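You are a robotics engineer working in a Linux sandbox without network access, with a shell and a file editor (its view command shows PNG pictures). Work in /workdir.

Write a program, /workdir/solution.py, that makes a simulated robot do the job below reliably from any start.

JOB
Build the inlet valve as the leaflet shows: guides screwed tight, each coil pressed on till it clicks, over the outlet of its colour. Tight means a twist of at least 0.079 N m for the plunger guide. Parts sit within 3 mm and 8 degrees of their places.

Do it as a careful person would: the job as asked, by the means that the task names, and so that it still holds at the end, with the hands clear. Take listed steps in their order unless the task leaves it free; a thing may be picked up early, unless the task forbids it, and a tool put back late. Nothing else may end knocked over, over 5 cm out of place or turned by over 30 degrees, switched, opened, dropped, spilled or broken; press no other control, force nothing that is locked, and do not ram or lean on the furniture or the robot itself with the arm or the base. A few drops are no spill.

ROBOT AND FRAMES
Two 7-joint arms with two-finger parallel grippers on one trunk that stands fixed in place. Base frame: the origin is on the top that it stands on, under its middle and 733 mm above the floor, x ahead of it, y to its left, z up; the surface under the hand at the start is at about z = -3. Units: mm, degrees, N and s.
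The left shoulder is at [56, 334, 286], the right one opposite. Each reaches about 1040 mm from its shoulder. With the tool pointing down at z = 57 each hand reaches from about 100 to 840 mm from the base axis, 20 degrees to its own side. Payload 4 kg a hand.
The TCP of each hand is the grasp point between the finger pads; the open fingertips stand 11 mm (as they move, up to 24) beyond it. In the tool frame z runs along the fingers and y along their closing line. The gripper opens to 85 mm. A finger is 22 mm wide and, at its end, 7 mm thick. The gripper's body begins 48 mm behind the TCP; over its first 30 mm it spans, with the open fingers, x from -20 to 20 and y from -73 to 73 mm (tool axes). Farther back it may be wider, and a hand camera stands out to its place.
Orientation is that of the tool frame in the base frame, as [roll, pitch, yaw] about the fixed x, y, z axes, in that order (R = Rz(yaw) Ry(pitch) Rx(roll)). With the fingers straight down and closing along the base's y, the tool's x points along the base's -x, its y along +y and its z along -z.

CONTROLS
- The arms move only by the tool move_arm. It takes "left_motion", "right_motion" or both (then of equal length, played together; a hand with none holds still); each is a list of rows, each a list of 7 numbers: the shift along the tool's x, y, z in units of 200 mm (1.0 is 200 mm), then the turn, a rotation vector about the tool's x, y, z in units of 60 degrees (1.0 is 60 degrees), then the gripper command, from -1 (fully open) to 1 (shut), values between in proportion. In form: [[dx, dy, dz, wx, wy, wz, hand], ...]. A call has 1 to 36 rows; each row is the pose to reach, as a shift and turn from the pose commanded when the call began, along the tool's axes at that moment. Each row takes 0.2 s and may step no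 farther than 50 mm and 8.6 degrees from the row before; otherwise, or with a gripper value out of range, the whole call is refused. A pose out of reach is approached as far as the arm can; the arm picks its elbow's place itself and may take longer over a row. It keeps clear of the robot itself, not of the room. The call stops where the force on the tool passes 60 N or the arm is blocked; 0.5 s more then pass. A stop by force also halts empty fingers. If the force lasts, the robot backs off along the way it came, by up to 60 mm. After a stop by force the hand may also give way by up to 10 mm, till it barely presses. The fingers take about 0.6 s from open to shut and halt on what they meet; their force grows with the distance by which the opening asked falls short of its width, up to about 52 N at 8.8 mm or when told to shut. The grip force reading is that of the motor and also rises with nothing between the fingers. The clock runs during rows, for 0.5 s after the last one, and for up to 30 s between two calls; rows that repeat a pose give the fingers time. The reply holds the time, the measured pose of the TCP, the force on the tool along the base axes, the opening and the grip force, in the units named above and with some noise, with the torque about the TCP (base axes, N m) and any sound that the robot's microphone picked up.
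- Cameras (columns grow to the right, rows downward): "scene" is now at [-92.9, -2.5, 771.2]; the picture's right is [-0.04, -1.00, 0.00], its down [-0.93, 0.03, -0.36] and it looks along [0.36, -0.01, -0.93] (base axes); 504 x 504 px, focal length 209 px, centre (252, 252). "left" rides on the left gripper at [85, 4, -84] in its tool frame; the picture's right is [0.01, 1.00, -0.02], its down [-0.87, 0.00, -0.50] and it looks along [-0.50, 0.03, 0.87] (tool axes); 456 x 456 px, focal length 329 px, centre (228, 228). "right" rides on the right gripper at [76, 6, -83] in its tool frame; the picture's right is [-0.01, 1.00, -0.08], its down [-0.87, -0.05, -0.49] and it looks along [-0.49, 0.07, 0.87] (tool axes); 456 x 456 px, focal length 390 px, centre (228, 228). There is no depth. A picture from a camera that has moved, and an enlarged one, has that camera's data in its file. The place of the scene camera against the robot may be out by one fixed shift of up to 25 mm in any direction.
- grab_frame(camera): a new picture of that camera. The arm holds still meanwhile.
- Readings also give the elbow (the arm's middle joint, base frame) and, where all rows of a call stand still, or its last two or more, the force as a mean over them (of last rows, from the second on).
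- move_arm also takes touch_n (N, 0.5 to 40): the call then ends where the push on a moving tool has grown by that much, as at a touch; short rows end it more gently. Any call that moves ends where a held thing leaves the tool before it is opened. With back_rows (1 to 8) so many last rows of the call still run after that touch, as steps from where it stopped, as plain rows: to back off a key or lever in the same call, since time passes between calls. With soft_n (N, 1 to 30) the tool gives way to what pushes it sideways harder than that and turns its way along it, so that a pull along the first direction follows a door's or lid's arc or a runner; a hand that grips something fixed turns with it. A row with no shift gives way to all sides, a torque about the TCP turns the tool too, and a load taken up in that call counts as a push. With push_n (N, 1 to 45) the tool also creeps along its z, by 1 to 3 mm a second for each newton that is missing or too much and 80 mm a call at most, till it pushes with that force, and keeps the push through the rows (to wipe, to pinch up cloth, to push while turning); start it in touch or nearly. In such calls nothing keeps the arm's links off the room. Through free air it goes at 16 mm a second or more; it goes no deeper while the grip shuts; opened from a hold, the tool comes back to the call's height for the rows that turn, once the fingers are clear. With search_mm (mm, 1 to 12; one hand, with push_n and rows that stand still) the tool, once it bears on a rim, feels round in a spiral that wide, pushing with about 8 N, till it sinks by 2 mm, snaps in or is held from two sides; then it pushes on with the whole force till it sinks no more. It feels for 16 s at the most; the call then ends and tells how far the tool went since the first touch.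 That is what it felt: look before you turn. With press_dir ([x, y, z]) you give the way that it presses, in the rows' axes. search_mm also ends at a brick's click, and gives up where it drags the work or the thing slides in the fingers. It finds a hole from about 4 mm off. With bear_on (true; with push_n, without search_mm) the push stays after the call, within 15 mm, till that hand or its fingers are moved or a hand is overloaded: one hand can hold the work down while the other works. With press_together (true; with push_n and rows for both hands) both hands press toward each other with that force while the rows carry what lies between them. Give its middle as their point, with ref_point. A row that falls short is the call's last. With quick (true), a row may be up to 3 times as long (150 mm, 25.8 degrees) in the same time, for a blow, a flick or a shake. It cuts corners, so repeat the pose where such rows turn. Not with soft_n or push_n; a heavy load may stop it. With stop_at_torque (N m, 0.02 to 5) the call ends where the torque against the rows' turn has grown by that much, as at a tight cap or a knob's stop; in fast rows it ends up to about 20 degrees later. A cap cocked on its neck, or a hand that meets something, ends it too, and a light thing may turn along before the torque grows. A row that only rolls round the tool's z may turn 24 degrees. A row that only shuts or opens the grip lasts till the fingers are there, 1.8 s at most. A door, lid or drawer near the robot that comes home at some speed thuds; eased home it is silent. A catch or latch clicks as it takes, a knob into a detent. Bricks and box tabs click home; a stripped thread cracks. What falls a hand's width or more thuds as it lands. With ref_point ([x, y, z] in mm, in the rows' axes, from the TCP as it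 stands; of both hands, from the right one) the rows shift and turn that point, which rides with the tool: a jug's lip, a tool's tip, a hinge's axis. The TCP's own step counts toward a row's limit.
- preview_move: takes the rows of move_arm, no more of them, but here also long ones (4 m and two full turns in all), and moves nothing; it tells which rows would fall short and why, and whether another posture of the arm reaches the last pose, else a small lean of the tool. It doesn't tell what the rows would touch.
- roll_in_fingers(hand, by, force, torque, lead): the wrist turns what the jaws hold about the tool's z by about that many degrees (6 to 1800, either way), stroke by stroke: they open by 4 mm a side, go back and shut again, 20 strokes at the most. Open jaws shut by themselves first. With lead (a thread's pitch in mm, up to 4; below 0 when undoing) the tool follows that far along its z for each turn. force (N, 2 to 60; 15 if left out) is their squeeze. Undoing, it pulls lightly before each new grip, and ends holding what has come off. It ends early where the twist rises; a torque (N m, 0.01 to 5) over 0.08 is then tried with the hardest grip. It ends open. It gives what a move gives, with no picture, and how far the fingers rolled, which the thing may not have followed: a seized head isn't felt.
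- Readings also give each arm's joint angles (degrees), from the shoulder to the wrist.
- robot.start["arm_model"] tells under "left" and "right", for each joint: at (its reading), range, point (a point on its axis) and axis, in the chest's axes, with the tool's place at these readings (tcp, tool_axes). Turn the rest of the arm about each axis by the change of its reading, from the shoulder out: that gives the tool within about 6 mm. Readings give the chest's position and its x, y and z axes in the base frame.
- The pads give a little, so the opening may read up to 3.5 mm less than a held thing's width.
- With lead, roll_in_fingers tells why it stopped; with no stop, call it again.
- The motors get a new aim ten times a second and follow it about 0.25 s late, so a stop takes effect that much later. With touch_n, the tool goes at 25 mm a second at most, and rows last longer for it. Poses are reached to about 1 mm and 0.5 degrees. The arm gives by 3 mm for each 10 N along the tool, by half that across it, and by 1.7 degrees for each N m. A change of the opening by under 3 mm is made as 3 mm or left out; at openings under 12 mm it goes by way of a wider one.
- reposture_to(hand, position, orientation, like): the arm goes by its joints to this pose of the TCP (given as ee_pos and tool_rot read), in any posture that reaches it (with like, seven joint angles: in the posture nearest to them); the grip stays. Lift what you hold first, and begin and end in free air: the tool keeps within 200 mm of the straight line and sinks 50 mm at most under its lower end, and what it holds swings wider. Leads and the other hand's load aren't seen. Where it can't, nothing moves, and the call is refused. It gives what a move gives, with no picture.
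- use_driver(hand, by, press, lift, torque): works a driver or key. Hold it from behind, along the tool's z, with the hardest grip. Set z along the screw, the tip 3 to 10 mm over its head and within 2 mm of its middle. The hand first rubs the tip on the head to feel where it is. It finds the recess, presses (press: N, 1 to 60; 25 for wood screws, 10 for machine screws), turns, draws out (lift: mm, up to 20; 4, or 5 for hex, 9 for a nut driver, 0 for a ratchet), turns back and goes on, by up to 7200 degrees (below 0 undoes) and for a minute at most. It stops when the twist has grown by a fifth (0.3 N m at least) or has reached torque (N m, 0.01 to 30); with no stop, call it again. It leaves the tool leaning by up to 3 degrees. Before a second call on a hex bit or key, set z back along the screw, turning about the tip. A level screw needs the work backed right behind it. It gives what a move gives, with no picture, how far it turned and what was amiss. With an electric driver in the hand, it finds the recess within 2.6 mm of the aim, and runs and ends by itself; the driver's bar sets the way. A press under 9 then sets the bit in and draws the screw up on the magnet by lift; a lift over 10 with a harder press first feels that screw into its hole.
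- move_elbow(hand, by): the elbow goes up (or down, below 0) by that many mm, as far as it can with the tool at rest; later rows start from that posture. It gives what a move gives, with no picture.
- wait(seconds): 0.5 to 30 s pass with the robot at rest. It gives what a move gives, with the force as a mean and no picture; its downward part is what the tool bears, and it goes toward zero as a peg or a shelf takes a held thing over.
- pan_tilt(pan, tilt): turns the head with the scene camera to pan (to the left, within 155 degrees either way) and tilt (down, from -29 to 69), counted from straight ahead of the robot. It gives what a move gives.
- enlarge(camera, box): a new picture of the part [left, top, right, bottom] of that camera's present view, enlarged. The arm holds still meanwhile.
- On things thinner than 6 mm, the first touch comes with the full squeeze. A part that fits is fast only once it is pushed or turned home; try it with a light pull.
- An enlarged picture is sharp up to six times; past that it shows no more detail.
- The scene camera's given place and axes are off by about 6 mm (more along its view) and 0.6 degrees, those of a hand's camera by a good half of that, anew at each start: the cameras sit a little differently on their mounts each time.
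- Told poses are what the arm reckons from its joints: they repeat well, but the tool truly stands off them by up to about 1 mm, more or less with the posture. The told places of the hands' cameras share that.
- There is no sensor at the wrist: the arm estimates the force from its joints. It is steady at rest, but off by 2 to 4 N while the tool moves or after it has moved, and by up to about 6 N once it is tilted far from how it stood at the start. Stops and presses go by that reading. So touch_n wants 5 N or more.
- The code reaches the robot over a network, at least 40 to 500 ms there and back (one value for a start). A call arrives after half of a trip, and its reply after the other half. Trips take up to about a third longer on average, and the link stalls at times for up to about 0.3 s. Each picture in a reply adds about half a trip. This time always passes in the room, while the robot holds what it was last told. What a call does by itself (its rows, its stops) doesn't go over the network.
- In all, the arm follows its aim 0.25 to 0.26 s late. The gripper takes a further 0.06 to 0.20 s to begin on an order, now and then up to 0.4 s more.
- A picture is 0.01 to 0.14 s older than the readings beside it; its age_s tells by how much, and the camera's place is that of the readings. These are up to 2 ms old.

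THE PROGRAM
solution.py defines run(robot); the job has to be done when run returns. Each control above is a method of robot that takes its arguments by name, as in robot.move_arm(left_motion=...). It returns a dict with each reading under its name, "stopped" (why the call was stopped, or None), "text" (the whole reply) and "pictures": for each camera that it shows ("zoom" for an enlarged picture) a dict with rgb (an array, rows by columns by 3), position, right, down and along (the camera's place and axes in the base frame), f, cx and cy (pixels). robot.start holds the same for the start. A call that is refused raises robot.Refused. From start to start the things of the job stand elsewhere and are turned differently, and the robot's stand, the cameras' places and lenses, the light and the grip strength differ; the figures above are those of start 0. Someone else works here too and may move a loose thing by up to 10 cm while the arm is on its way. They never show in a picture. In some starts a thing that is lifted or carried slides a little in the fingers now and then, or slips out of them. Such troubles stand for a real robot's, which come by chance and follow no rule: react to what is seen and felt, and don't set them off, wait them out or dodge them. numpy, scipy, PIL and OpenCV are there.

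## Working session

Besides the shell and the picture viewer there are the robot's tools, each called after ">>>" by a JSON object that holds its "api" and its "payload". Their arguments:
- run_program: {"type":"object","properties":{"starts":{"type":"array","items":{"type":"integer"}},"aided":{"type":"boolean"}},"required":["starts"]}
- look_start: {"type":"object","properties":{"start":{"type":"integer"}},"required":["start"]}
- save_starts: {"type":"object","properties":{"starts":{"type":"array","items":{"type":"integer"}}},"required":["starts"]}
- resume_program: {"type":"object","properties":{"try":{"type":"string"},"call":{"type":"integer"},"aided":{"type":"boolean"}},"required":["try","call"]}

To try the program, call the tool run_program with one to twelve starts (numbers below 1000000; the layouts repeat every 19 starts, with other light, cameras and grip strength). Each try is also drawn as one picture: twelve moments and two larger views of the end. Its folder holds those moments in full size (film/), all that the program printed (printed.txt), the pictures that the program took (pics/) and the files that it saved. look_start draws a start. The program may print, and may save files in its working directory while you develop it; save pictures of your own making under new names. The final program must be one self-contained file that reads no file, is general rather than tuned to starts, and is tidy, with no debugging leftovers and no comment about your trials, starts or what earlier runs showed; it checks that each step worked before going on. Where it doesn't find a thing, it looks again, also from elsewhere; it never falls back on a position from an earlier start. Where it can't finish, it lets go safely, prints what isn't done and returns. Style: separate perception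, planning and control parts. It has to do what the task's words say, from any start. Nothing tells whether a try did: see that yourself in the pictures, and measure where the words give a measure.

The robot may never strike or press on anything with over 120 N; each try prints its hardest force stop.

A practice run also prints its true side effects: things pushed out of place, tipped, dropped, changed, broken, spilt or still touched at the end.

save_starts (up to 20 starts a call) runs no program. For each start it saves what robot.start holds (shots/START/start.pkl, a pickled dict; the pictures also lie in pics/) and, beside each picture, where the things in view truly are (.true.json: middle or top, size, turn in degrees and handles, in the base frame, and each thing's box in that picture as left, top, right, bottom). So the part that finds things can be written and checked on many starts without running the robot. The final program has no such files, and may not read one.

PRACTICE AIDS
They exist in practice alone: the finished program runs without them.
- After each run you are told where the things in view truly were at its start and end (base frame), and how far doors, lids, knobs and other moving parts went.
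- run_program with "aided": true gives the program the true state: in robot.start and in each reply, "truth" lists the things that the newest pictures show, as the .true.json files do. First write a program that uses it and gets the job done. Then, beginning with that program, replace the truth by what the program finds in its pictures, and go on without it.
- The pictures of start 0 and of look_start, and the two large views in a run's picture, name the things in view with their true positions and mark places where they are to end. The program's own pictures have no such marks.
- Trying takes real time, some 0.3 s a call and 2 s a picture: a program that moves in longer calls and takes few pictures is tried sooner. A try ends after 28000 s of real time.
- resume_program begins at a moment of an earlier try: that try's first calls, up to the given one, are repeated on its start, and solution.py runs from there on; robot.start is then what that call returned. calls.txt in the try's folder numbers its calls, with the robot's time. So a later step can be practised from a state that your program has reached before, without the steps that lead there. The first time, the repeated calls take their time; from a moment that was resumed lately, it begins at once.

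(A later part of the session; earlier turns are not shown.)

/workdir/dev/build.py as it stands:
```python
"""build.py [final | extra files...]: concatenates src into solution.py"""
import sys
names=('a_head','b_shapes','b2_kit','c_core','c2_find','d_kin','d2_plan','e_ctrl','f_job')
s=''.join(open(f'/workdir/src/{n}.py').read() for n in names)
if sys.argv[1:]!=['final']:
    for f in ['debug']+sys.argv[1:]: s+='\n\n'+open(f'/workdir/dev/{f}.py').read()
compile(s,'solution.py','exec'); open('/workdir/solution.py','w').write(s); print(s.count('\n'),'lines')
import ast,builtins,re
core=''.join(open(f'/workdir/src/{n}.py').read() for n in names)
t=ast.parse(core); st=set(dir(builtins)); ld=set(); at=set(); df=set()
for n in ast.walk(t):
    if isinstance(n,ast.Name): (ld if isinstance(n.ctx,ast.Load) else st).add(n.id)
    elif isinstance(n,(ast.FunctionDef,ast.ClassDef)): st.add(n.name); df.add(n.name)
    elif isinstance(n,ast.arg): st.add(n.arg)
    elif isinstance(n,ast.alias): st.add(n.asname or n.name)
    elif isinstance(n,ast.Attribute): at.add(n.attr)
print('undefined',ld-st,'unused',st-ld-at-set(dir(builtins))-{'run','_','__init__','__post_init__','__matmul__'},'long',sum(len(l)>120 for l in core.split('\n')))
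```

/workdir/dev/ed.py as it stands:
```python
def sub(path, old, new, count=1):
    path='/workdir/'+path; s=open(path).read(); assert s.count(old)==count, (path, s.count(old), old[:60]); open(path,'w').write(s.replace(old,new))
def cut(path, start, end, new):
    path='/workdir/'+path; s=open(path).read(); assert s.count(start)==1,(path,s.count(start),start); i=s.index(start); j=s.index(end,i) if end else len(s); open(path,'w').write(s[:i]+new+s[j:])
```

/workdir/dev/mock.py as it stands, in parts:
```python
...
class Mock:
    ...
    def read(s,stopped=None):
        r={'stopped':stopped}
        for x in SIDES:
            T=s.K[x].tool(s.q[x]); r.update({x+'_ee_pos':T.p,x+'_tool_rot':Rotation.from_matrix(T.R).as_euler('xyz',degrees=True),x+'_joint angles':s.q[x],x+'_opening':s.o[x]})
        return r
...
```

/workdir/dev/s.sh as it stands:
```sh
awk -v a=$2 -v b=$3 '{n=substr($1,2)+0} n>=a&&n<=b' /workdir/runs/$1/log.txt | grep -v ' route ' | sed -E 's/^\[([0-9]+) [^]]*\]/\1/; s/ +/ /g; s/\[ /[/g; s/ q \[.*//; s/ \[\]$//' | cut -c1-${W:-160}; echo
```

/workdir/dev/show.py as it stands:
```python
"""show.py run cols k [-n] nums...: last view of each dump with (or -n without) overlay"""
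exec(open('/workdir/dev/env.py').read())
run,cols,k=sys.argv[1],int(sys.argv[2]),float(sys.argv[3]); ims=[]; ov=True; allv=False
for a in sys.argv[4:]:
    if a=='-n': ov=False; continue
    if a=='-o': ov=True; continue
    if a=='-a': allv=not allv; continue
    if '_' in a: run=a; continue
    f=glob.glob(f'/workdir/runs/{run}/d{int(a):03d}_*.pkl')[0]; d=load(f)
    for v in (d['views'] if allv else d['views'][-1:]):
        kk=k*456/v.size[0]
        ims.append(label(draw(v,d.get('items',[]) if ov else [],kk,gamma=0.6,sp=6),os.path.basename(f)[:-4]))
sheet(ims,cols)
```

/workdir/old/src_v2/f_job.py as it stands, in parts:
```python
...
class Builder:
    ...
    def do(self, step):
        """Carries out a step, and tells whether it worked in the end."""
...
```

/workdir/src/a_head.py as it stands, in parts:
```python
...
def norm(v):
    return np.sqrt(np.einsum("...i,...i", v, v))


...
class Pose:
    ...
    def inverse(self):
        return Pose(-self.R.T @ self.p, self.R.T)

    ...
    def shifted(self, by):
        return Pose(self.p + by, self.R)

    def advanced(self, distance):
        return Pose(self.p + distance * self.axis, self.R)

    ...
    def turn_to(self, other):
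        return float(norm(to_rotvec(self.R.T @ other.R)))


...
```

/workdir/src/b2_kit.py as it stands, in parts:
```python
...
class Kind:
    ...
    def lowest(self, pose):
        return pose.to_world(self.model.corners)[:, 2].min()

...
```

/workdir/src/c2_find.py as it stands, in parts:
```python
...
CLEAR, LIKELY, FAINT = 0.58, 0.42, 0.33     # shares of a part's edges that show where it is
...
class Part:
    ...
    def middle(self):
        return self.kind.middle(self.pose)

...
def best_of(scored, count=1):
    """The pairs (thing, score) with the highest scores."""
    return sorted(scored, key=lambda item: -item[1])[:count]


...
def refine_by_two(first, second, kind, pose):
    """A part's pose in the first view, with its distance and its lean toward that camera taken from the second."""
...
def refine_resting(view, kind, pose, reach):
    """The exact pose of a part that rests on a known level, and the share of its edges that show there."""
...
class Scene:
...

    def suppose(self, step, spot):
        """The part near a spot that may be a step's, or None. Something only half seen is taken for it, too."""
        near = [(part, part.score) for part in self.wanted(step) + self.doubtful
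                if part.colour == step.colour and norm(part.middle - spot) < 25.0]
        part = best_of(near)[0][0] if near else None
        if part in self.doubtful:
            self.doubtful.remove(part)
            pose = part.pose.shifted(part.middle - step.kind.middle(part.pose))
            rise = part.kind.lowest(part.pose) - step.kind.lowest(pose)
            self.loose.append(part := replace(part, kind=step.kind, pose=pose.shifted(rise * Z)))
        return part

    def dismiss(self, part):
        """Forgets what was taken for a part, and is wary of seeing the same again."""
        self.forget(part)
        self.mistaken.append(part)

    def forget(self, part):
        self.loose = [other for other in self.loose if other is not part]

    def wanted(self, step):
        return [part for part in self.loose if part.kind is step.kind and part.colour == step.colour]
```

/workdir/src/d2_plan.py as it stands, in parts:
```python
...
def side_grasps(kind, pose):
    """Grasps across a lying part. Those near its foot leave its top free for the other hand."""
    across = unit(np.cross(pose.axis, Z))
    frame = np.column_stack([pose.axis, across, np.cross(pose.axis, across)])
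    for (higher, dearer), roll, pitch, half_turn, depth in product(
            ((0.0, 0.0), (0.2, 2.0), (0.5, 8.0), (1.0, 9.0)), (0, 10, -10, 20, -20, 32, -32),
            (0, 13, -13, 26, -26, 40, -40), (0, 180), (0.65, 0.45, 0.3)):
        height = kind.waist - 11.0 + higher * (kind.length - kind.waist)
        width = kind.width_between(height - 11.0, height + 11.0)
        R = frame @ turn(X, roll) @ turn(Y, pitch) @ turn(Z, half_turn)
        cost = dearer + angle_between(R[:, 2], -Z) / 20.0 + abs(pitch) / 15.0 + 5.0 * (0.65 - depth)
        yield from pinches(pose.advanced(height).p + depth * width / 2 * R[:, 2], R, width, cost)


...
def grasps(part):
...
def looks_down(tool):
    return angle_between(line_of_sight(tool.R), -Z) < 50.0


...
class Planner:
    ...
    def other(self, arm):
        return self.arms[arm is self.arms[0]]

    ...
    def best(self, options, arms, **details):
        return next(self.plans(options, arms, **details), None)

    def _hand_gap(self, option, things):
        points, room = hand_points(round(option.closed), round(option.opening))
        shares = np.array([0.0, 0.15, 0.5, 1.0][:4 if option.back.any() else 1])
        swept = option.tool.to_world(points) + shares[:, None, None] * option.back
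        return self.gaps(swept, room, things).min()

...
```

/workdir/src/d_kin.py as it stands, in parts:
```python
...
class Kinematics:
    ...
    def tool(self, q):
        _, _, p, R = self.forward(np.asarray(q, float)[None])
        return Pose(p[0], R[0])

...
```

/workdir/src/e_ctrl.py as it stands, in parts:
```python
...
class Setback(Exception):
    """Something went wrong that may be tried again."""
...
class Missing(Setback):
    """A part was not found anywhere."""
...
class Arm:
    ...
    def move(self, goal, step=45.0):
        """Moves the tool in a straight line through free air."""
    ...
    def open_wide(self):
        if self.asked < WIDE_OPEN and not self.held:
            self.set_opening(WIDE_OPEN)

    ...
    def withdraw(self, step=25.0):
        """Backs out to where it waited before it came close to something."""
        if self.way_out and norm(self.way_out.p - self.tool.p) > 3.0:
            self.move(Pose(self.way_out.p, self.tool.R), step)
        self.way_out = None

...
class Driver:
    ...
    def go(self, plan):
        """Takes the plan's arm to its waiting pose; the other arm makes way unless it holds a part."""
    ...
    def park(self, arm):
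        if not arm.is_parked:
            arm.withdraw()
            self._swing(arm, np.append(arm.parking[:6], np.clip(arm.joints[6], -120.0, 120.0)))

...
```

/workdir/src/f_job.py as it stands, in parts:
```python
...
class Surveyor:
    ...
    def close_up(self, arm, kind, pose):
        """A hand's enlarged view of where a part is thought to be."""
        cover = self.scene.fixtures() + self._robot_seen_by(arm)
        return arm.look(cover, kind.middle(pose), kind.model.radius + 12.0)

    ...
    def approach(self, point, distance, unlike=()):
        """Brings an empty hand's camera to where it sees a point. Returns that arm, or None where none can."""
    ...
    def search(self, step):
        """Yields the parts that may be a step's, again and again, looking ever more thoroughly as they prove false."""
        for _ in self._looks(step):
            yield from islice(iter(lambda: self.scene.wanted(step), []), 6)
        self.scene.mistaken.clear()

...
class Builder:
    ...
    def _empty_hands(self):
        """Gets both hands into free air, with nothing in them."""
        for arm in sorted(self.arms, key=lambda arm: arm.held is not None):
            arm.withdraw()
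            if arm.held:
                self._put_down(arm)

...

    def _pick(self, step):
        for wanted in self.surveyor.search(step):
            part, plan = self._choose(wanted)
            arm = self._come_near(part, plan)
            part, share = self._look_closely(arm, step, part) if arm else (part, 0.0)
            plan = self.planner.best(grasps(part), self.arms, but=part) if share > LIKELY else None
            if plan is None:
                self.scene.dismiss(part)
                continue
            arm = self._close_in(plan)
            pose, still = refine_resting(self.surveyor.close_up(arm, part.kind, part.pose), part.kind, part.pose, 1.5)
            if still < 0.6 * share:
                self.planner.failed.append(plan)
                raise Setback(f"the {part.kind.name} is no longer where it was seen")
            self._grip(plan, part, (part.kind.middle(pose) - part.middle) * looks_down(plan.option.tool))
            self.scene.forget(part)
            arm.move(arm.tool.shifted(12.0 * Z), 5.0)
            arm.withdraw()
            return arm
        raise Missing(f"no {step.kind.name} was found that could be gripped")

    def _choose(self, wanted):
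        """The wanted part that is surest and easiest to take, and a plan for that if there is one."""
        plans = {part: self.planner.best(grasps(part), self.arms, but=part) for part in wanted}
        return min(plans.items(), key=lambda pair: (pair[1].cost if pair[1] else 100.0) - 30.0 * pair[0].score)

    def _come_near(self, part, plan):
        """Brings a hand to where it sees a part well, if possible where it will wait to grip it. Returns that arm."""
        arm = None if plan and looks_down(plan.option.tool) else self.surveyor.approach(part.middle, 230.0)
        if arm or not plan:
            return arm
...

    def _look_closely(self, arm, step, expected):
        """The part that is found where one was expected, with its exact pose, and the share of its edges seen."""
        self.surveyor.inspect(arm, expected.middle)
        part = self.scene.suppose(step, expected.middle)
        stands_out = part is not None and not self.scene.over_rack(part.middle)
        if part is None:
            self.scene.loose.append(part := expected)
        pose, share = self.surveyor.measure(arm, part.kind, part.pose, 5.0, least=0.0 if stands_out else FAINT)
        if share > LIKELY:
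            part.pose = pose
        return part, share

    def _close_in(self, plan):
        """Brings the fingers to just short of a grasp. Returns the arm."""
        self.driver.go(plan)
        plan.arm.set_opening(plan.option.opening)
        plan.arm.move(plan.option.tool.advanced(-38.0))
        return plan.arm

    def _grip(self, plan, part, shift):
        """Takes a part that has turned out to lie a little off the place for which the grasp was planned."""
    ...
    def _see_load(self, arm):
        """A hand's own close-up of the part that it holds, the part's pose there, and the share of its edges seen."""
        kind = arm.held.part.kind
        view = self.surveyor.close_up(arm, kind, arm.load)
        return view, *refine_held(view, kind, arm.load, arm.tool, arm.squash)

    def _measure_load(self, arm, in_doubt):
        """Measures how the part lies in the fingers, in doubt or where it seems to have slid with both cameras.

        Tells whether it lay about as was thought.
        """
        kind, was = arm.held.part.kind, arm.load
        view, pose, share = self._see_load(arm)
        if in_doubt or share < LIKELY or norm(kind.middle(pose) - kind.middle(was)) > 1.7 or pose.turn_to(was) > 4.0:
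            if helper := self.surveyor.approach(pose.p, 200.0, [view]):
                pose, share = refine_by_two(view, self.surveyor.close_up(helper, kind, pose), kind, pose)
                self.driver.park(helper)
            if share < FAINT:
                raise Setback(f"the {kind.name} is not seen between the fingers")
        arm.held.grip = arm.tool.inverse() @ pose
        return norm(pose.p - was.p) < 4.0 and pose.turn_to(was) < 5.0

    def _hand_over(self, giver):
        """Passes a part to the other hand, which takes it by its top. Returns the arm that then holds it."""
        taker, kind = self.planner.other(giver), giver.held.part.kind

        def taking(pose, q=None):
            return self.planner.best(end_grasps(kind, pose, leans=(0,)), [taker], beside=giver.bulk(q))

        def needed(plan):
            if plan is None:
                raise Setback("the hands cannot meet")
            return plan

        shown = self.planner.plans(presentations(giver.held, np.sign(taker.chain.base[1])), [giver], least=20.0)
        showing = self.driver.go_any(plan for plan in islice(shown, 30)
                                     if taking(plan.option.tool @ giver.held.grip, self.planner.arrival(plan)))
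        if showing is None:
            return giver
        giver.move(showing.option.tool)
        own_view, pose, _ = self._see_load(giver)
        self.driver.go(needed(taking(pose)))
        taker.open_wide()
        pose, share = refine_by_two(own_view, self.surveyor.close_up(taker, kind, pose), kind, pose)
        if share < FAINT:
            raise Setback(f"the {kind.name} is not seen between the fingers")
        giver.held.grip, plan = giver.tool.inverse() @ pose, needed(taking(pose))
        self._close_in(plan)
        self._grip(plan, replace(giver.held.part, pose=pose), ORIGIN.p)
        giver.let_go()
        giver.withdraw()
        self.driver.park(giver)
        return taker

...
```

```bash
cd /workdir && cat > /tmp/e4.py <<'EOF'
exec(open('/workdir/dev/ed.py').read())
cut('src/f_job.py','    def _pick(self, step):','    def _choose(','''    def _pick(self, step):
        for wanted in self.surveyor.search(step):
            if arm := self._lift(*self._choose(wanted)):
                return arm
        raise Missing(f"no {step.kind.name} was found that could be gripped")

    def _lift(self, part, plan, make_room=True):
        """Takes up a part. Returns the arm, or None where the part is not there, out of reach, or had to be freed."""
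        arm = self._come_near(part, plan)
        part, share = self._look_closely(arm, part) if arm else (part, 0.0)
        plan = self.planner.best(grasps(part), self.arms, but=part) if share > LIKELY else None
        if plan is None:
            self.scene.dismiss(part)
            return None
        if make_room and (neighbours := self.planner.in_the_way(plan, part)):
            self._lift(*self._choose(neighbours), make_room=False)
            self._empty_hands()
            return None
        arm = self._close_in(plan)
        pose, still = refine_resting(self.surveyor.close_up(arm, part.kind, part.pose), part.kind, part.pose, 1.5)
        if still < 0.6 * share:
            self.planner.failed.append(plan)
            raise Setback(f"the {part.kind.name} is no longer where it was seen")
        self._grip(plan, part, (part.kind.middle(pose) - part.middle) * looks_down(plan.option.tool))
        self.scene.forget(part)
        arm.move(arm.tool.shifted(12.0 * Z), 5.0)
        arm.withdraw()
        return arm

''')
sub('src/f_job.py','def _look_closely(self, arm, step, expected):','def _look_closely(self, arm, expected):')
sub('src/f_job.py','self.scene.suppose(step, expected.middle)','self.scene.suppose(expected, expected.middle)')
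cut('src/c2_find.py','    def suppose(self, step, spot):','    def dismiss','''    def suppose(self, like, spot):
        """The part near a spot that has the kind and colour of `like`, or None. What is only half seen will do."""
        near = [(part, part.score) for part in self.wanted(like) + self.doubtful
                if part.colour == like.colour and norm(part.middle - spot) < 25.0]
        part = best_of(near)[0][0] if near else None
        if part in self.doubtful:
            self.doubtful.remove(part)
            pose = part.pose.shifted(part.middle - like.kind.middle(part.pose))
            rise = part.kind.lowest(part.pose) - like.kind.lowest(pose)
            self.loose.append(part := replace(part, kind=like.kind, pose=pose.shifted(rise * Z)))
        return part

''')
sub('src/c2_find.py','''    def wanted(self, step):
        return [part for part in self.loose if part.kind is step.kind and part.colour == step.colour]''','''    def wanted(self, like):
        return [part for part in self.loose if part.kind is like.kind and part.colour == like.colour]''')
sub('src/d2_plan.py','''    def _hand_gap(self, option, things):''','''    def in_the_way(self, plan, part):
        """The other loose parts that the hand may brush as it grips a part."""
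        return [other for other in self.scene.loose
                if other is not part and self._hand_gap(plan.option, [(other.kind.model, other.pose)]) < 1.0]

    def _hand_gap(self, option, things):''')
sub('src/d2_plan.py','pose.advanced(height).p + depth * width / 2 * R[:, 2]','pose.advanced(height).p + (depth * width / 2 + 0.4) * R[:, 2]')
cut('src/f_job.py','    def _measure_load(self','    def _hand_over','''    def _confirm(self, helper, kind, view, pose, share):
        """A held part's pose as one view showed it, corrected by what the other hand's camera sees of it."""
        corrected, seen = refine_by_two(view, self.surveyor.close_up(helper, kind, pose), kind, pose)
        if seen < FAINT and share < CLEAR:
            raise Setback(f"the {kind.name} is not seen between the fingers")
        return pose if seen < FAINT else corrected

    def _measure_load(self, arm, in_doubt):
        """Measures how the part lies in the fingers, in doubt or where it seems to have slid with both cameras.

        Tells whether it lay about as was thought.
        """
        kind, was = arm.held.part.kind, arm.load
        view, pose, share = self._see_load(arm)
        if in_doubt or share < LIKELY or norm(kind.middle(pose) - kind.middle(was)) > 1.7 or pose.turn_to(was) > 4.0:
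            if helper := self.surveyor.approach(pose.p, 200.0, [view]):
                pose = self._confirm(helper, kind, view, pose, share)
                self.driver.park(helper)
            elif share < FAINT:
                raise Setback(f"the {kind.name} is not seen between the fingers")
        arm.held.grip = arm.tool.inverse() @ pose
        return norm(pose.p - was.p) < 4.0 and pose.turn_to(was) < 5.0

''')
sub('src/f_job.py','''        own_view, pose, _ = self._see_load(giver)
        self.driver.go(needed(taking(pose)))
        taker.open_wide()
        pose, share = refine_by_two(own_view, self.surveyor.close_up(taker, kind, pose), kind, pose)
        if share < FAINT:
            raise Setback(f"the {kind.name} is not seen between the fingers")
''','''        view, pose, share = self._see_load(giver)
        self.driver.go(needed(taking(pose)))
        taker.open_wide()
        pose = self._confirm(taker, kind, view, pose, share)
''')
EOF
python3 /tmp/e4.py; python3 dev/build.py drop
```

```text
2433 lines
undefined {'setback', 'refusal'} unused set() long 0
```

>>> {"api": "run_program", "payload": {"starts": [68,96,97,99,100,102], "aided": true}}

```text
start 68: the program ran to its end; ended at 2466 s after 1139 calls; force stops 0; side effects: none; picture: runs/039_start68/film.png
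truly, at the start (base frame, mm): valve diaphragm middle [417.0, 159.0, 6.0], turned -171.0 degrees; inlet sieve middle [132.0, -224.0, 9.0], turned -110.0 degrees; plunger guide middle [412.0, 19.0, 11.0], turned -150.0 degrees; red valve coil middle [72.0, -66.0, 12.0], turned -140.0 degrees; plunger guide middle [190.0, 334.0, 11.0], turned 62.0 degrees; blue valve coil middle [310.0, 129.0, 12.0], turned 127.0 degrees; plunger guide middle [339.0, 314.0, 11.0], turned 91.0 degrees; green valve coil middle [250.0, -249.0, 12.0], turned 49.0 degrees; inlet valve leaflet middle [586.0, -51.0, 132.0], turned -85.0 degrees
truly, at the end (base frame, mm): inlet sieve middle [132.0, -224.0, 9.0], turned -110.0 degrees; plunger guide middle [266.0, -68.0, 65.0], turned -33.0 degrees; red valve coil middle [266.0, 36.0, 73.0], turned -89.0 degrees; plunger guide middle [264.0, -16.0, 65.0], turned 138.0 degrees; blue valve coil middle [408.0, -45.0, 12.0], turned 89.0 degrees; plunger guide middle [263.0, 36.0, 65.0], turned -132.0 degrees; green valve coil middle [250.0, -249.0, 12.0], turned 49.0 degrees
diaphragm over the blue outlet: the diaphragm slipped out of the fingers
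plunger over the blue outlet: the plunger slipped out of the fingers
guide over the blue outlet: the guide slipped out of the fingers
coil over the red outlet: the coil is no longer where it was seen
coil over the blue outlet: the coil slipped out of the fingers
coil over the blue outlet: the coil slipped out of the fingers
coil over the blue outlet: the coil slipped out of the fingers
coil over the blue outlet: the coil did not click
coil over the blue outlet: the grip on the coil failed
coil over the blue outlet: the grip on the coil failed
coil over the blue outlet: the grip on the coil failed
coil over the blue outlet: the coil is not seen between the fingers
coil over the blue outlet: the coil slipped out of the fingers
coil over the blue outlet: the hands cannot meet
coil over the blue outlet: the coil is not seen between the fingers
coil over the blue outlet: the coil is not seen between the fingers
Not done: coil over the blue outlet, coil over the green outlet, sieve in the inlet.
real 2291 s

start 96: the program ran to its end; ended at 2231 s after 1132 calls; force stops 0; side effects: none; picture: runs/039_start96/film.png
truly, at the start (base frame, mm): valve diaphragm middle [362.0, 128.0, 5.0], turned 53.0 degrees; valve diaphragm middle [330.0, 287.0, 5.0], turned -123.0 degrees; plunger guide middle [367.0, 19.0, 10.0], turned -83.0 degrees; red valve coil middle [340.0, -176.0, 11.0], turned -174.0 degrees; plunger guide middle [118.0, 253.0, 10.0], turned 45.0 degrees; blue valve coil middle [248.0, -184.0, 11.0], turned -168.0 degrees; plunger guide middle [491.0, 245.0, 10.0], turned 25.0 degrees; green valve coil middle [307.0, -239.0, 11.0], turned -47.0 degrees; inlet valve leaflet middle [581.0, -86.0, 131.0], turned -88.0 degrees
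truly, at the end (base frame, mm): inlet sieve middle [205.0, -465.0, 8.0], turned -1.0 degrees; plunger guide middle [367.0, 19.0, 10.0], turned -83.0 degrees; red valve coil middle [340.0, -176.0, 11.0], turned -174.0 degrees; plunger guide middle [118.0, 253.0, 10.0], turned 45.0 degrees; blue valve coil middle [248.0, -184.0, 11.0], turned -168.0 degrees; plunger guide middle [491.0, 245.0, 10.0], turned 25.0 degrees; green valve coil middle [307.0, -239.0, 11.0], turned -47.0 degrees
diaphragm over the blue outlet: the diaphragm slipped out of the fingers
diaphragm over the green outlet: no diaphragm was found that could be gripped
diaphragm over the green outlet: no diaphragm was found that could be gripped
Not done: diaphragm over the green outlet, plunger over the red outlet, plunger over the blue outlet, plunger over the green outlet, guide over the red outlet, guide over the blue outlet, guide over the green outlet, coil over the red outlet, coil over the blue outlet, coil over the green outlet, sieve in the inlet.
real 1996 s

start 97: the program ran to its end; ended at 2500 s after 1333 calls; force stops 0; side effects: none; picture: runs/039_start97/film.png
truly, at the start (base frame, mm): valve diaphragm middle [386.0, 343.0, 1.0], turned 90.0 degrees; steel plunger middle [351.0, 245.0, 11.0], turned -99.0 degrees; valve diaphragm middle [366.0, 74.0, 1.0], turned 6.0 degrees; steel plunger middle [345.0, 200.0, 11.0], turned -99.0 degrees; steel plunger middle [337.0, 137.0, 11.0], turned -95.0 degrees; plunger guide middle [474.0, 174.0, 5.0], turned 146.0 degrees; red valve coil middle [71.0, -74.0, 7.0], turned 46.0 degrees; plunger guide middle [591.0, 180.0, 5.0], turned 153.0 degrees; blue valve coil middle [177.0, -234.0, 7.0], turned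 -17.0 degrees; plunger guide middle [413.0, -127.0, 5.0], turned -60.0 degrees; green valve coil middle [267.0, -328.0, 7.0], turned -158.0 degrees; inlet valve leaflet middle [620.0, -139.0, 126.0], turned -98.0 degrees
truly, at the end (base frame, mm): plunger guide middle [301.0, -83.0, 60.0], turned 103.0 degrees; red valve coil middle [320.0, 19.0, 68.0], turned -99.0 degrees; plunger guide middle [309.0, -32.0, 60.0], turned 128.0 degrees; blue valve coil middle [-75.0, -68.0, 8.0], turned -2.0 degrees; green valve coil middle [267.0, -328.0, 7.0], turned -158.0 degrees
diaphragm over the blue outlet: the diaphragm slipped out of the fingers
plunger over the blue outlet: the plunger slipped out of the fingers
guide over the blue outlet: the guide slipped out of the fingers
coil over the blue outlet: the coil slipped out of the fingers
coil over the blue outlet: no coil was found that could be gripped
coil over the blue outlet: no coil was found that could be gripped
Not done: coil over the blue outlet, coil over the green outlet, sieve in the inlet.
real 2092 s

start 99: the program ran to its end; ended at 2624 s after 1360 calls; force stops 0; side effects: none; picture: runs/039_start99/film.png
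truly, at the start (base frame, mm): inlet sieve middle [209.0, 184.0, 8.0], turned 140.0 degrees; plunger guide middle [364.0, 245.0, 10.0], turned -93.0 degrees; red valve coil middle [453.0, -69.0, 11.0], turned 4.0 degrees; plunger guide middle [316.0, 335.0, 10.0], turned 42.0 degrees; blue valve coil middle [347.0, -224.0, 11.0], turned 76.0 degrees; plunger guide middle [317.0, -118.0, 10.0], turned -114.0 degrees; green valve coil middle [207.0, -316.0, 11.0], turned -138.0 degrees; inlet valve leaflet middle [570.0, 102.0, 131.0], turned -81.0 degrees
truly, at the end (base frame, mm): valve diaphragm middle [275.0, 10.0, 51.0], turned 91.0 degrees; valve diaphragm middle [269.0, 61.0, 51.0], turned 156.0 degrees; inlet sieve middle [209.0, 184.0, 8.0], turned 140.0 degrees; plunger guide middle [364.0, 245.0, 10.0], turned -93.0 degrees; red valve coil middle [400.0, -38.0, 11.0], turned 5.0 degrees; plunger guide middle [316.0, 335.0, 10.0], turned 42.0 degrees; blue valve coil middle [347.0, -224.0, 11.0], turned 76.0 degrees; plunger guide middle [317.0, -118.0, 10.0], turned -114.0 degrees; green valve coil middle [207.0, -316.0, 11.0], turned -138.0 degrees
diaphragm over the blue outlet: the diaphragm slipped out of the fingers
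plunger over the blue outlet: the plunger slipped out of the fingers
plunger over the green outlet: no plunger was found that could be gripped
plunger over the green outlet: no plunger was found that could be gripped
Not done: plunger over the green outlet, guide over the red outlet, guide over the blue outlet, guide over the green outlet, coil over the red outlet, coil over the blue outlet, coil over the green outlet, sieve in the inlet.
real 2251 s

start 100: the program ran to its end; ended at 1175 s after 603 calls; force stops 0; side effects: none; picture: runs/039_start100/film.png
truly, at the start (base frame, mm): steel plunger middle [403.0, 332.0, 8.0], turned -95.0 degrees; valve diaphragm middle [539.0, 216.0, -2.0], turned -175.0 degrees; steel plunger middle [400.0, 287.0, 8.0], turned -95.0 degrees; steel plunger middle [396.0, 242.0, 8.0], turned -95.0 degrees; inlet sieve middle [334.0, -267.0, 1.0], turned -176.0 degrees; plunger guide middle [139.0, 98.0, 3.0], turned -126.0 degrees; red valve coil middle [517.0, -56.0, 4.0], turned -21.0 degrees; plunger guide middle [527.0, 49.0, 3.0], turned 131.0 degrees; blue valve coil middle [434.0, -279.0, 4.0], turned 105.0 degrees; plunger guide middle [470.0, 208.0, 3.0], turned -97.0 degrees; green valve coil middle [519.0, -140.0, 4.0], turned -42.0 degrees; inlet valve leaflet middle [703.0, 58.0, 124.0], turned -89.0 degrees
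truly, at the end (base frame, mm): inlet sieve middle [334.0, -267.0, 1.0], turned -176.0 degrees; plunger guide middle [139.0, 98.0, 3.0], turned -126.0 degrees; red valve coil middle [517.0, -56.0, 4.0], turned -21.0 degrees; plunger guide middle [527.0, 49.0, 3.0], turned 131.0 degrees; blue valve coil middle [434.0, -279.0, 4.0], turned 105.0 degrees; plunger guide middle [470.0, 208.0, 3.0], turned -97.0 degrees; green valve coil middle [519.0, -140.0, 4.0], turned -42.0 degrees
diaphragm over the blue outlet: the diaphragm slipped out of the fingers
diaphragm over the green outlet: no diaphragm was found that could be gripped
diaphragm over the green outlet: no diaphragm was found that could be gripped
Not done: diaphragm over the green outlet, plunger over the red outlet, plunger over the blue outlet, plunger over the green outlet, guide over the red outlet, guide over the blue outlet, guide over the green outlet, coil over the red outlet, coil over the blue outlet, coil over the green outlet, sieve in the inlet.
real 922 s

start 102: the program ran to its end; ended at 1586 s after 818 calls; force stops 0; side effects: none; picture: runs/039_start102/film.png
truly, at the start (base frame, mm): valve diaphragm middle [357.0, 167.0, -2.0], turned -75.0 degrees; valve diaphragm middle [358.0, 1.0, -2.0], turned 68.0 degrees; inlet sieve middle [219.0, -232.0, 1.0], turned 150.0 degrees; plunger guide middle [400.0, 250.0, 3.0], turned 41.0 degrees; red valve coil middle [327.0, -263.0, 4.0], turned -84.0 degrees; plunger guide middle [219.0, 235.0, 3.0], turned 59.0 degrees; blue valve coil middle [191.0, 285.0, 4.0], turned -138.0 degrees; plunger guide middle [374.0, -66.0, 3.0], turned -173.0 degrees; green valve coil middle [281.0, -123.0, 4.0], turned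 -144.0 degrees; inlet valve leaflet middle [558.0, 48.0, 123.0], turned -101.0 degrees
truly, at the end (base frame, mm): inlet sieve middle [302.0, 19.0, 48.0], turned -147.0 degrees; plunger guide middle [257.0, 81.0, 57.0], turned -158.0 degrees; red valve coil middle [260.0, 80.0, 65.0], turned -101.0 degrees; plunger guide middle [247.0, 30.0, 57.0], turned -159.0 degrees; blue valve coil middle [250.0, 29.0, 65.0], turned -102.0 degrees; plunger guide middle [237.0, -21.0, 57.0], turned 173.0 degrees; green valve coil middle [240.0, -22.0, 65.0], turned -102.0 degrees
diaphragm over the blue outlet: the diaphragm slipped out of the fingers
plunger over the blue outlet: the plunger slipped out of the fingers
guide over the blue outlet: the guide slipped out of the fingers
coil over the blue outlet: the coil slipped out of the fingers
sieve in the inlet: the sieve slipped out of the fingers
The valve is built.
real 1262 s
```

```bash
cd /workdir; for r in 68 96 97 99 100; do echo "# $r"; grep -h -E 'TEST|\] truth' runs/039_start$r/log.txt | sed -E 's/^\[([0-9]+) [^]]*\]/\1/; s/\.0//g; s/ +/ /g' | cut -c1-140 | uniq -f1 | head -14; done; bash dev/s.sh 039_start68 700 1140 | grep -v -E '^[0-9]+ (place|sock|found|=====|truth)' | cut -c1-140 | head -120
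```

```text
# 68
132 !!!!! TEST RELEASE diaphragm [-129. -10. 109.]
150 truth []
253 !!!!! TEST RELEASE plunger [ -8. 297. 114.]
273 truth []
417 !!!!! TEST RELEASE guide [136. 14. 172.]
435 truth []
647 !!!!! TEST RELEASE coil [ 4. 14. 144.]
666 truth [('alve coil', [92, 170, 15], 90)]
716 truth [('alve coil', [126, 63, 14], 180)]
757 truth [('alve coil', [127, 58, 14], 180)]
949 truth [('alve coil', [94, -122, 14], 180)]
1101 truth [('alve coil', [145, 57, 14], 180)]
# 96
132 !!!!! TEST RELEASE diaphragm [ 68. 330. 109.]
152 truth []
# 97
136 !!!!! TEST RELEASE diaphragm [ 18. 383. 110.]
154 truth []
260 !!!!! TEST RELEASE plunger [ 1. 80. 114.]
279 truth [('l plunger', [21, 77, 21], 100)]
594 !!!!! TEST RELEASE guide [ 27. 29. 127.]
613 truth [('l plunger', [1, -52, 66], 180)]
786 !!!!! TEST RELEASE coil [ -95. -193. 107.]
805 truth [('alve coil', [-373, -95, 15], 90)]
# 99
140 !!!!! TEST RELEASE diaphragm [-25. -58. 106.]
159 truth []
341 !!!!! TEST RELEASE plunger [ 0. 281. 113.]
361 truth [('l plunger', [-4, 253, 15], 90)]
734 truth []
# 100
136 !!!!! TEST RELEASE diaphragm [-42. 76. 106.]
155 truth []
700 move_arm l [398.8, 61.1, 226.7] F [-2.1, 1.8, -2.0] o 20.3 stopped in row 12 (left hand): the held thing left the tool; the commanded po
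700 !!!!! coil over the blue outlet: the coil slipped out of the fingers 
716 go left [379. 47. 42.] tilt 8 yaw -150 cost 0.0/1.0 open 44.8
723 rest coil 0.57 d [0.3 0. 0. ] rot [-0.2 0.3 5.4] ERR [-4. -1. -0.6] tilt 180/0 d122_rest
723 go left [372. 60. 116.] tilt 15 yaw -60 cost 0.6/1.0 open 85.0
726 rest coil 0.50 d [0.7 0.3 -0. ] rot [-1.2 -0.5 10.9] ERR [-3.6 -0.7 -0.6] tilt 180/1 d123_rest
726 free coil 0.69 d [-0.1 -0.1 -0.1] rot [-170.1 -55.2 -0.7] ERR [-3.7 -0.8 -0.7] tilt 180/180 d124_free
726 go left [389. 108. 96.] tilt 45 yaw -100 cost 2.2/2.9 open 85.0
728 posture differs [-32 51 -48 121 -22 26 -65]
729 rest coil 0.44 d [0.6 -0.7 0. ] rot [-0.6 -0.2 -87.5] ERR [-3.6 -1.8 -0.6] tilt 180/1 d125_rest
729 free coil 0.52 d [-0.1 0.8 0.4] rot [-154.8 91.3 0. ] ERR [-3.7 -1. -0.1] tilt 180/180 d126_free
729 go left [384. 49. 32.] tilt 0 yaw -160 cost 0.0/0.5 open 44.8
734 last coil 0.60 d [0.3 -0.3 0. ] rot [-0. 0.6 -9.2] ERR [-3.7 -1.3 -0.5] tilt 180/1 d127_last
737 took left coil o 30.8 gf 41.7 grip [-0.04 -0.06 10.1 ]
739 move_arm l [384.5, 49.1, 123.6] F [-1.0, 2.5, -3.5] o 20.3 stopped in row 4 (left hand): the held thing left the tool; the commanded pos
739 !!!!! coil over the blue outlet: the coil slipped out of the fingers 
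757 go right [381. 41. 42.] tilt 8 yaw -150 cost 0.0/1.0 open 44.8
764 rest coil 0.57 d [0.4 0.5 0. ] rot [-0.3 0.3 -6.5] ERR [-3.3 -1.5 -0.6] tilt 180/0 d130_rest
764 go right [397. 32. 116.] tilt 15 yaw 120 cost 0.7/1.1 open 85.0
767 rest coil 0.52 d [0.8 0.7 0. ] rot [1.1 0.9 -7. ] ERR [-3. -1.2 -0.6] tilt 180/1 d131_rest
767 free coil 0.68 d [-0.5 -0.1 0.1] rot [165.1 70.5 -2.7] ERR [-3.4 -1.3 -0.4] tilt 180/178 d132_free
767 go left [391. 102. 96.] tilt 45 yaw -100 cost 1.8/2.5 open 85.0
776 rest coil 0.39 d [0.5 0.1 0. ] rot [-0.2 -0.2 -127.9] ERR [-3.3 -1.9 -0.6] tilt 180/0 d133_rest
776 free coil 0.54 d [0.1 0.4 0.2] rot [-142. 110.5 -0.2] ERR [-3.3 -1.4 -0.4] tilt 180/180 d134_free
776 go left [386. 44. 32.] tilt 0 yaw -156 cost 0.0/0.4 open 44.8
781 last coil 0.58 d [0.4 -0.3 0. ] rot [0.1 0.5 0.4] ERR [-3. -1.8 -0.5] tilt 180/1 d135_last
784 took left coil o 30.1 gf 41.4 grip [0.16 -0.36 10.6 ]
786 go left [264. -17. 94.] tilt 0 yaw -178 cost 0.0/1.7 open 38.8
790 held coil 0.45 d [0.4 0.4 -0. ] rot [0.1 -0.6 -0.4] ERR [-3.7 0.7 0.5] tilt 180/1 d136_held
794 move_arm l [263.2, -16.0, 93.9] F [-0.4, 3.1, -1.7] o 30.1 touch
794 let go o 30.1 at [0.35 0.18 61.28]
796 go left [264. -16. 115.] tilt 0 yaw -178 cost 0.0/1.2 open 17.5
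801 move_arm l [264.2, -16.5, 110.0] F [0.0, 2.4, 0.1] o 17.3 touch
810 move_arm l [264.3, -17.3, 109.7] F [0.0, 1.5, 2.1] o 18.4 stopped in row 5 (left hand): the held thing left the tool; the commanded pose
811 !!!!! coil over the blue outlet: the coil did not click 
812 go left [264. -16. 94.] tilt 0 yaw -178 cost 0.7/1.9 open 36.8
817 rest coil 0.57 d [0.9 -0.6 -0. ] rot [0.5 -0.3 -92. ] ERR [-3.3 -1.1 0.4] tilt 180/0 d138_rest
817 go left [262. -0. 178.] tilt 15 yaw -100 cost 0.7/1.0 open 85.0
820 rest coil 0.57 d [0.6 0. 0. ] rot [-0.3 0.1 4.2] ERR [-3.6 -0.4 0.4] tilt 180/0 d139_rest
820 free coil 0.66 d [-0.2 -0.7 -0.7] rot [-179.7 -9.7 -0.3] ERR [-3.8 -1. -0.2] tilt 180/180 d140_free
820 go left [287. -47. 171.] tilt 30 yaw 120 cost 1.8/2.5 open 85.0
823 rest coil 0.45 d [1.2 -1.3 -0. ] rot [0.8 -0. 27.3] ERR [-3. -1.8 0.4] tilt 180/1 d141_rest
823 free coil 0.57 d [-0.9 0.9 -0.4] rot [-172.7 -47.7 1.7] ERR [-3.8 -0.8 0. ] tilt 180/178 d142_free
823 go left [264. -17. 94.] tilt 0 yaw 90 cost 0.0/0.3 open 44.8
828 last coil 0.58 d [-0.8 -0. -0. ] rot [-0.3 -1.7 177.5] ERR [-4.2 -1.1 0.4] tilt 180/1 d143_last
831 let go o 36.0 at [0.12 -0.65 61.97]
832 !!!!! coil over the blue outlet: the grip on the coil failed 
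833 go left [264. -17. 94.] tilt 0 yaw 90 cost 0.0/0.2 open 44.8
838 rest coil 0.58 d [-0.6 0.5 -0. ] rot [-0.2 -1.8 176.2] ERR [-3.8 -0.6 0.4] tilt 180/1 d145_rest
838 go left [279. -12. 178.] tilt 15 yaw -180 cost 0.6/1.0 open 85.0
841 rest coil 0.58 d [0.2 0.7 -0. ] rot [-0.7 0.1 91.1] ERR [-3. -0.4 0.4] tilt 180/0 d146_rest
841 free coil 0.65 d [-0.8 0. -1. ] rot [-179.5 -2.6 -0.6] ERR [-3.8 -0.4 -0.7] tilt 180/179 d147_free
841 go left [306. 25. 158.] tilt 45 yaw -140 cost 1.8/2.0 open 85.0
844 rest coil 0.41 d [1. 2. -0.] rot [0.1 0.2 -29.4] ERR [-2.2 0.9 0.4] tilt 180/0 d148_rest
844 free coil 0.59 d [-1.7 -1.2 -1. ] rot [-90.8 155.1 0.6] ERR [-3.8 -0.3 -0.6] tilt 180/179 d149_free
844 go left [263. -17. 94.] tilt 1 yaw 86 cost 0.0/0.5 open 44.8
849 last coil 0.60 d [-0.1 -0.4 -0. ] rot [0.2 -0. 1.8] ERR [-3.9 -0.9 0.4] tilt 180/1 d150_last
852 let go o 36.0 at [-0.76 -0.24 61.94]
853 !!!!! coil over the blue outlet: the grip on the coil failed 
854 go left [263. -17. 94.] tilt 1 yaw 86 cost 0.0/0.2 open 44.8
859 rest coil 0.57 d [0.3 0.8 -0. ] rot [0.3 -0.1 0.7] ERR [-3.6 -0.2 0.3] tilt 180/1 d152_rest
859 go left [248. -22. 178.] tilt 15 yaw 0 cost 0.6/1.1 open 85.0
862 rest coil 0.55 d [-0.8 0.8 0. ] rot [-0.7 0.5 -98.2] ERR [-4.7 -0.2 0.4] tilt 180/0 d153_rest
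862 free coil 0.70 d [0.9 0.1 -0.8] rot [178. -24.6 -0.2] ERR [-3.8 -0.1 -0.4] tilt 180/180 d154_free
862 go left [305. 25. 158.] tilt 45 yaw -140 cost 1.8/2.5 open 85.0
866 rest coil 0.35 d [1.3 2.2 0. ] rot [-0.8 -1. 42.9] ERR [-2.5 1.2 0.4] tilt 180/0 d155_rest
866 free coil 0.60 d [-1.1 -1.2 -0.7] rot [-82. -159.9 -1.4] ERR [-3.7 0.1 -0.3] tilt 180/179 d156_free
866 go left [263. -17. 94.] tilt 1 yaw 87 cost 0.0/0.5 open 44.8
871 last coil 0.55 d [-0.1 -0.2 -0. ] rot [0.6 -0.3 10.4] ERR [-3.7 -0.4 0.3] tilt 180/2 d157_last
874 let go o 36.0 at [-0.55 0.35 61.9 ]
875 !!!!! coil over the blue outlet: the grip on the coil failed 
876 go left [263. -17. 94.] tilt 1 yaw 87 cost 0.0/0.2 open 44.8
881 rest coil 0.58 d [-0.2 -0.1 -0. ] rot [-0.5 2.4 -99.1] ERR [-3.9 -0.5 0.3] tilt 180/1 d159_rest
881 go left [248. -22. 178.] tilt 15 yaw 0 cost 0.6/1.1 open 85.0
884 rest coil 0.56 d [-0.8 -0. 0. ] rot [-0.8 0.8 -97.8] ERR [-4.5 -0.4 0.3] tilt 180/0 d160_rest
884 free coil 0.69 d [0.4 0. -0.3] rot [178.1 -20.9 -1.5] ERR [-4.1 -0.4 0.1] tilt 180/179 d161_free
884 go left [305. 25. 158.] tilt 45 yaw -140 cost 1.8/2.5 open 85.0
888 rest coil 0.44 d [1.4 1.3 0. ] rot [-0.2 -2.1 155.6] ERR [-2.3 0.8 0.3] tilt 180/0 d162_rest
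888 free coil 0.58 d [-1.6 -1.1 -0.9] rot [-88.1 156.7 1. ] ERR [-3.9 -0.3 -0.5] tilt 180/179 d163_free
888 go left [263. -17. 94.] tilt 1 yaw 153 cost 0.8/2.2 open 44.8
893 last coil 0.53 d [0.4 -0.1 -0. ] rot [-0.6 -1.2 107.4] ERR [-3.4 -0.6 0.3] tilt 180/0 d164_last
896 took left coil o 30.4 gf 40.1 grip [-0.84 0.01 10.67]
898 go left [265. -17. 94.] tilt 0 yaw 166 cost 0.0/1.9 open 38.8
902 held coil 0.31 d [0.5 0.4 0. ] rot [-0. 0.4 -1.6] ERR [-2.3 2.3 -0.1] tilt 179/0 d165_held
902 go right [311. -89. 161.] tilt 60 yaw 120 cost 2.4/3.1 open 85.0
907 two coil 0.32 d [-6. 2.5 -9. ] rot [-0.9 -5.7 -0.8] ERR [-8.8 0.8 -8.9] tilt 179/6 d166_two
907 !!!!! coil over the blue outlet: the coil is not seen between the fingers 
908 go left [406. -45. 33.] tilt 0 yaw -165 cost 0.0/0.1 open 38.8
915 move_arm l [405.9, -45.0, 33.7] F [-0.8, 2.6, -1.2] o 30.4 touch
915 let go o 30.4 at [140.35 -32.87 0.97]
917 go left [405. -45. 32.] tilt 0 yaw -150 cost 0.0/0.1 open 44.8
922 rest coil 0.62 d [0. 0.1 0. ] rot [-0.1 0.5 -4.1] ERR [141.5 -81.5 -61.6] tilt 0/0 d168_rest
922 go left [405. -45. 32.] tilt 0 yaw -139 cost 0.0/0.1 open 44.8
927 last coil 0.60 d [0.3 0.2 0. ] rot [-0.1 0.1 0.3] ERR [141.8 -81.3 -61.6] tilt 0/1 d169_last
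930 took left coil o 30.1 gf 39.5 grip [-0.17 0.15 10.52]
932 move_arm l [406.1, -44.5, 142.8] F [-0.7, 1.7, -2.2] o 20.3 stopped in row 4 (left hand): the held thing left the tool; the commanded po
932 !!!!! coil over the blue outlet: the coil slipped out of the fingers 
949 go right [360. -139. 32.] tilt 0 yaw 90 cost 0.0/0.9 open 44.8
955 rest coil 0.41 d [0.3 2.3 0. ] rot [-0.8 -3. 30. ] ERR [-0.2 -2.5 1.5] tilt 180/172 d172_rest
955 go right [376. -134. 92.] tilt 15 yaw -180 cost 0.6/1.3 open 85.0
958 rest coil 0.37 d [2.4 1.7 0. ] rot [-3.7 -9.9 81.5] ERR [1.8 -3. 1.5] tilt 180/173 d173_rest
958 free coil 0.70 d [-2.3 -0.3 -2.1] rot [-4.4 5.4 -77.6] ERR [-0.5 -3.3 -0.6] tilt 180/180 d174_free
958 go right [394. -160. 85.] tilt 30 yaw 140 cost 2.2/2.4 open 85.0
961 rest coil 0.32 d [0.9 0.8 0. ] rot [-1.7 -3.7 39.2] ERR [0.3 -4. 1.5] tilt 180/173 d175_rest
961 free coil 0.62 d [-0.7 0.4 -0.9] rot [-7. 0.5 -0.6] ERR [-0.3 -3.5 0.6] tilt 180/180 d176_free
978 go right [360. -139. 32.] tilt 0 yaw 90 cost 0.0/0.9 open 44.8
984 rest coil 0.50 d [-0.1 0. 0.2] rot [-3.2 -1.6 28.7] ERR [-0.7 -4.1 1.6] tilt 180/175 d179_rest
984 go right [376. -133. 92.] tilt 15 yaw -180 cost 0.6/1.3 open 85.0
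987 rest coil 0.36 d [2.2 1.4 -0.1] rot [-2.8 -10.3 82.5] ERR [1.6 -2.7 1.4] tilt 180/173 d180_rest
987 free coil 0.69 d [-2.2 -0.6 -2. ] rot [-5.3 5.9 -80.9] ERR [-0.6 -3.3 -0.6] tilt 180/180 d181_free
987 go right [328. -117. 85.] tilt 30 yaw -40 cost 2.0/2.5 open 85.0
990 rest coil 0.29 d [-5. 5.9 -0.1] rot [4.7 18.4 -143.2] ERR [-5.6 1.8 1.4] tilt 180/173 d182_rest
990 free coil 0.59 d [4.9 -4.7 -3.6] rot [-4.5 -9.8 146.6] ERR [-0.7 -2.8 -2.2] tilt 180/179 d183_free
990 go right [360. -143. 43.] tilt 5 yaw -76 cost 0.0/0.7 open 44.8
996 last coil 0.41 d [-0.1 1.4 0. ] rot [-1.9 2.9 -23.9] ERR [-0.8 -2.7 1.7] tilt 180/177 d184_last
999 took right coil o 30.4 gf 40.1 grip [-0.06 -0.83 -7.04]
1001 go right [400. -17. 169.] tilt 90 yaw -180 cost 16.4/16.9 open 38.8
1005 held coil 0.34 d [-4.2 1.4 -3.3] rot [0.8 -32.5 -2.1] ERR [-6.8 -0.6 -5.6] tilt 88/90 d185_held
1005 !!!!! coil over the blue outlet: the hands cannot meet 
1006 go right [406. -91. 44.] tilt 5 yaw -46 cost 0.0/0.5 open 38.8
```

```bash
cd /workdir && ls runs/039_start68/d*_rest.pkl | sed -n '30,48p' | xargs -n1 basename | tr '\n' ' '; grep 'rest coil' runs/039_start68/log.txt | head -5 | cut -c1-170;  python3 dev/show.py 039_start68 5 0.6 -n 122 123 125 172 173 175 138 136 -o 122 124
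```

```text
d139_rest.pkl d141_rest.pkl d145_rest.pkl d146_rest.pkl d148_rest.pkl d152_rest.pkl d153_rest.pkl d155_rest.pkl d159_rest.pkl d160_rest.pkl d162_rest.pkl d168_rest.pkl d172_rest.pkl d173_rest.pkl d175_rest.pkl d179_rest.pkl d180_rest.pkl d182_rest.pkl d187_rest.pkl [552 1055s/768] rest coil 0.66 d [ 0.2 -0.2  0. ] rot [ 0.1  0.2 -4.6] ERR [-1.2 -0.4 -0.6] tilt 0/0 d088_rest
[563 1070s/783] rest coil 0.12 d [-1.6  4.3  0. ] rot [  0.7  -0.3 143.1] ERR [-11.8 -50.1  -0.6] tilt 0/0 d091_rest
[566 1076s/788] rest coil 0.16 d [-1.1  5.5  0. ] rot [  0.4  -0.2 115.4] ERR [-11.2 -48.8  -0.6] tilt 0/0 d092_rest
[569 1098s/818] rest coil 0.09 d [0.4 2.4 0. ] rot [  -0.4    0.4 -140.3] ERR [ -9.7 -51.9  -0.6] tilt 0/0 d094_rest
[573 1118s/855] rest coil 0.73 d [0.2 0.3 0.1] rot [ 0.5  1.1 -3.6] ERR [-0.8  0.1 -0.5] tilt 0/1 d097_rest
```

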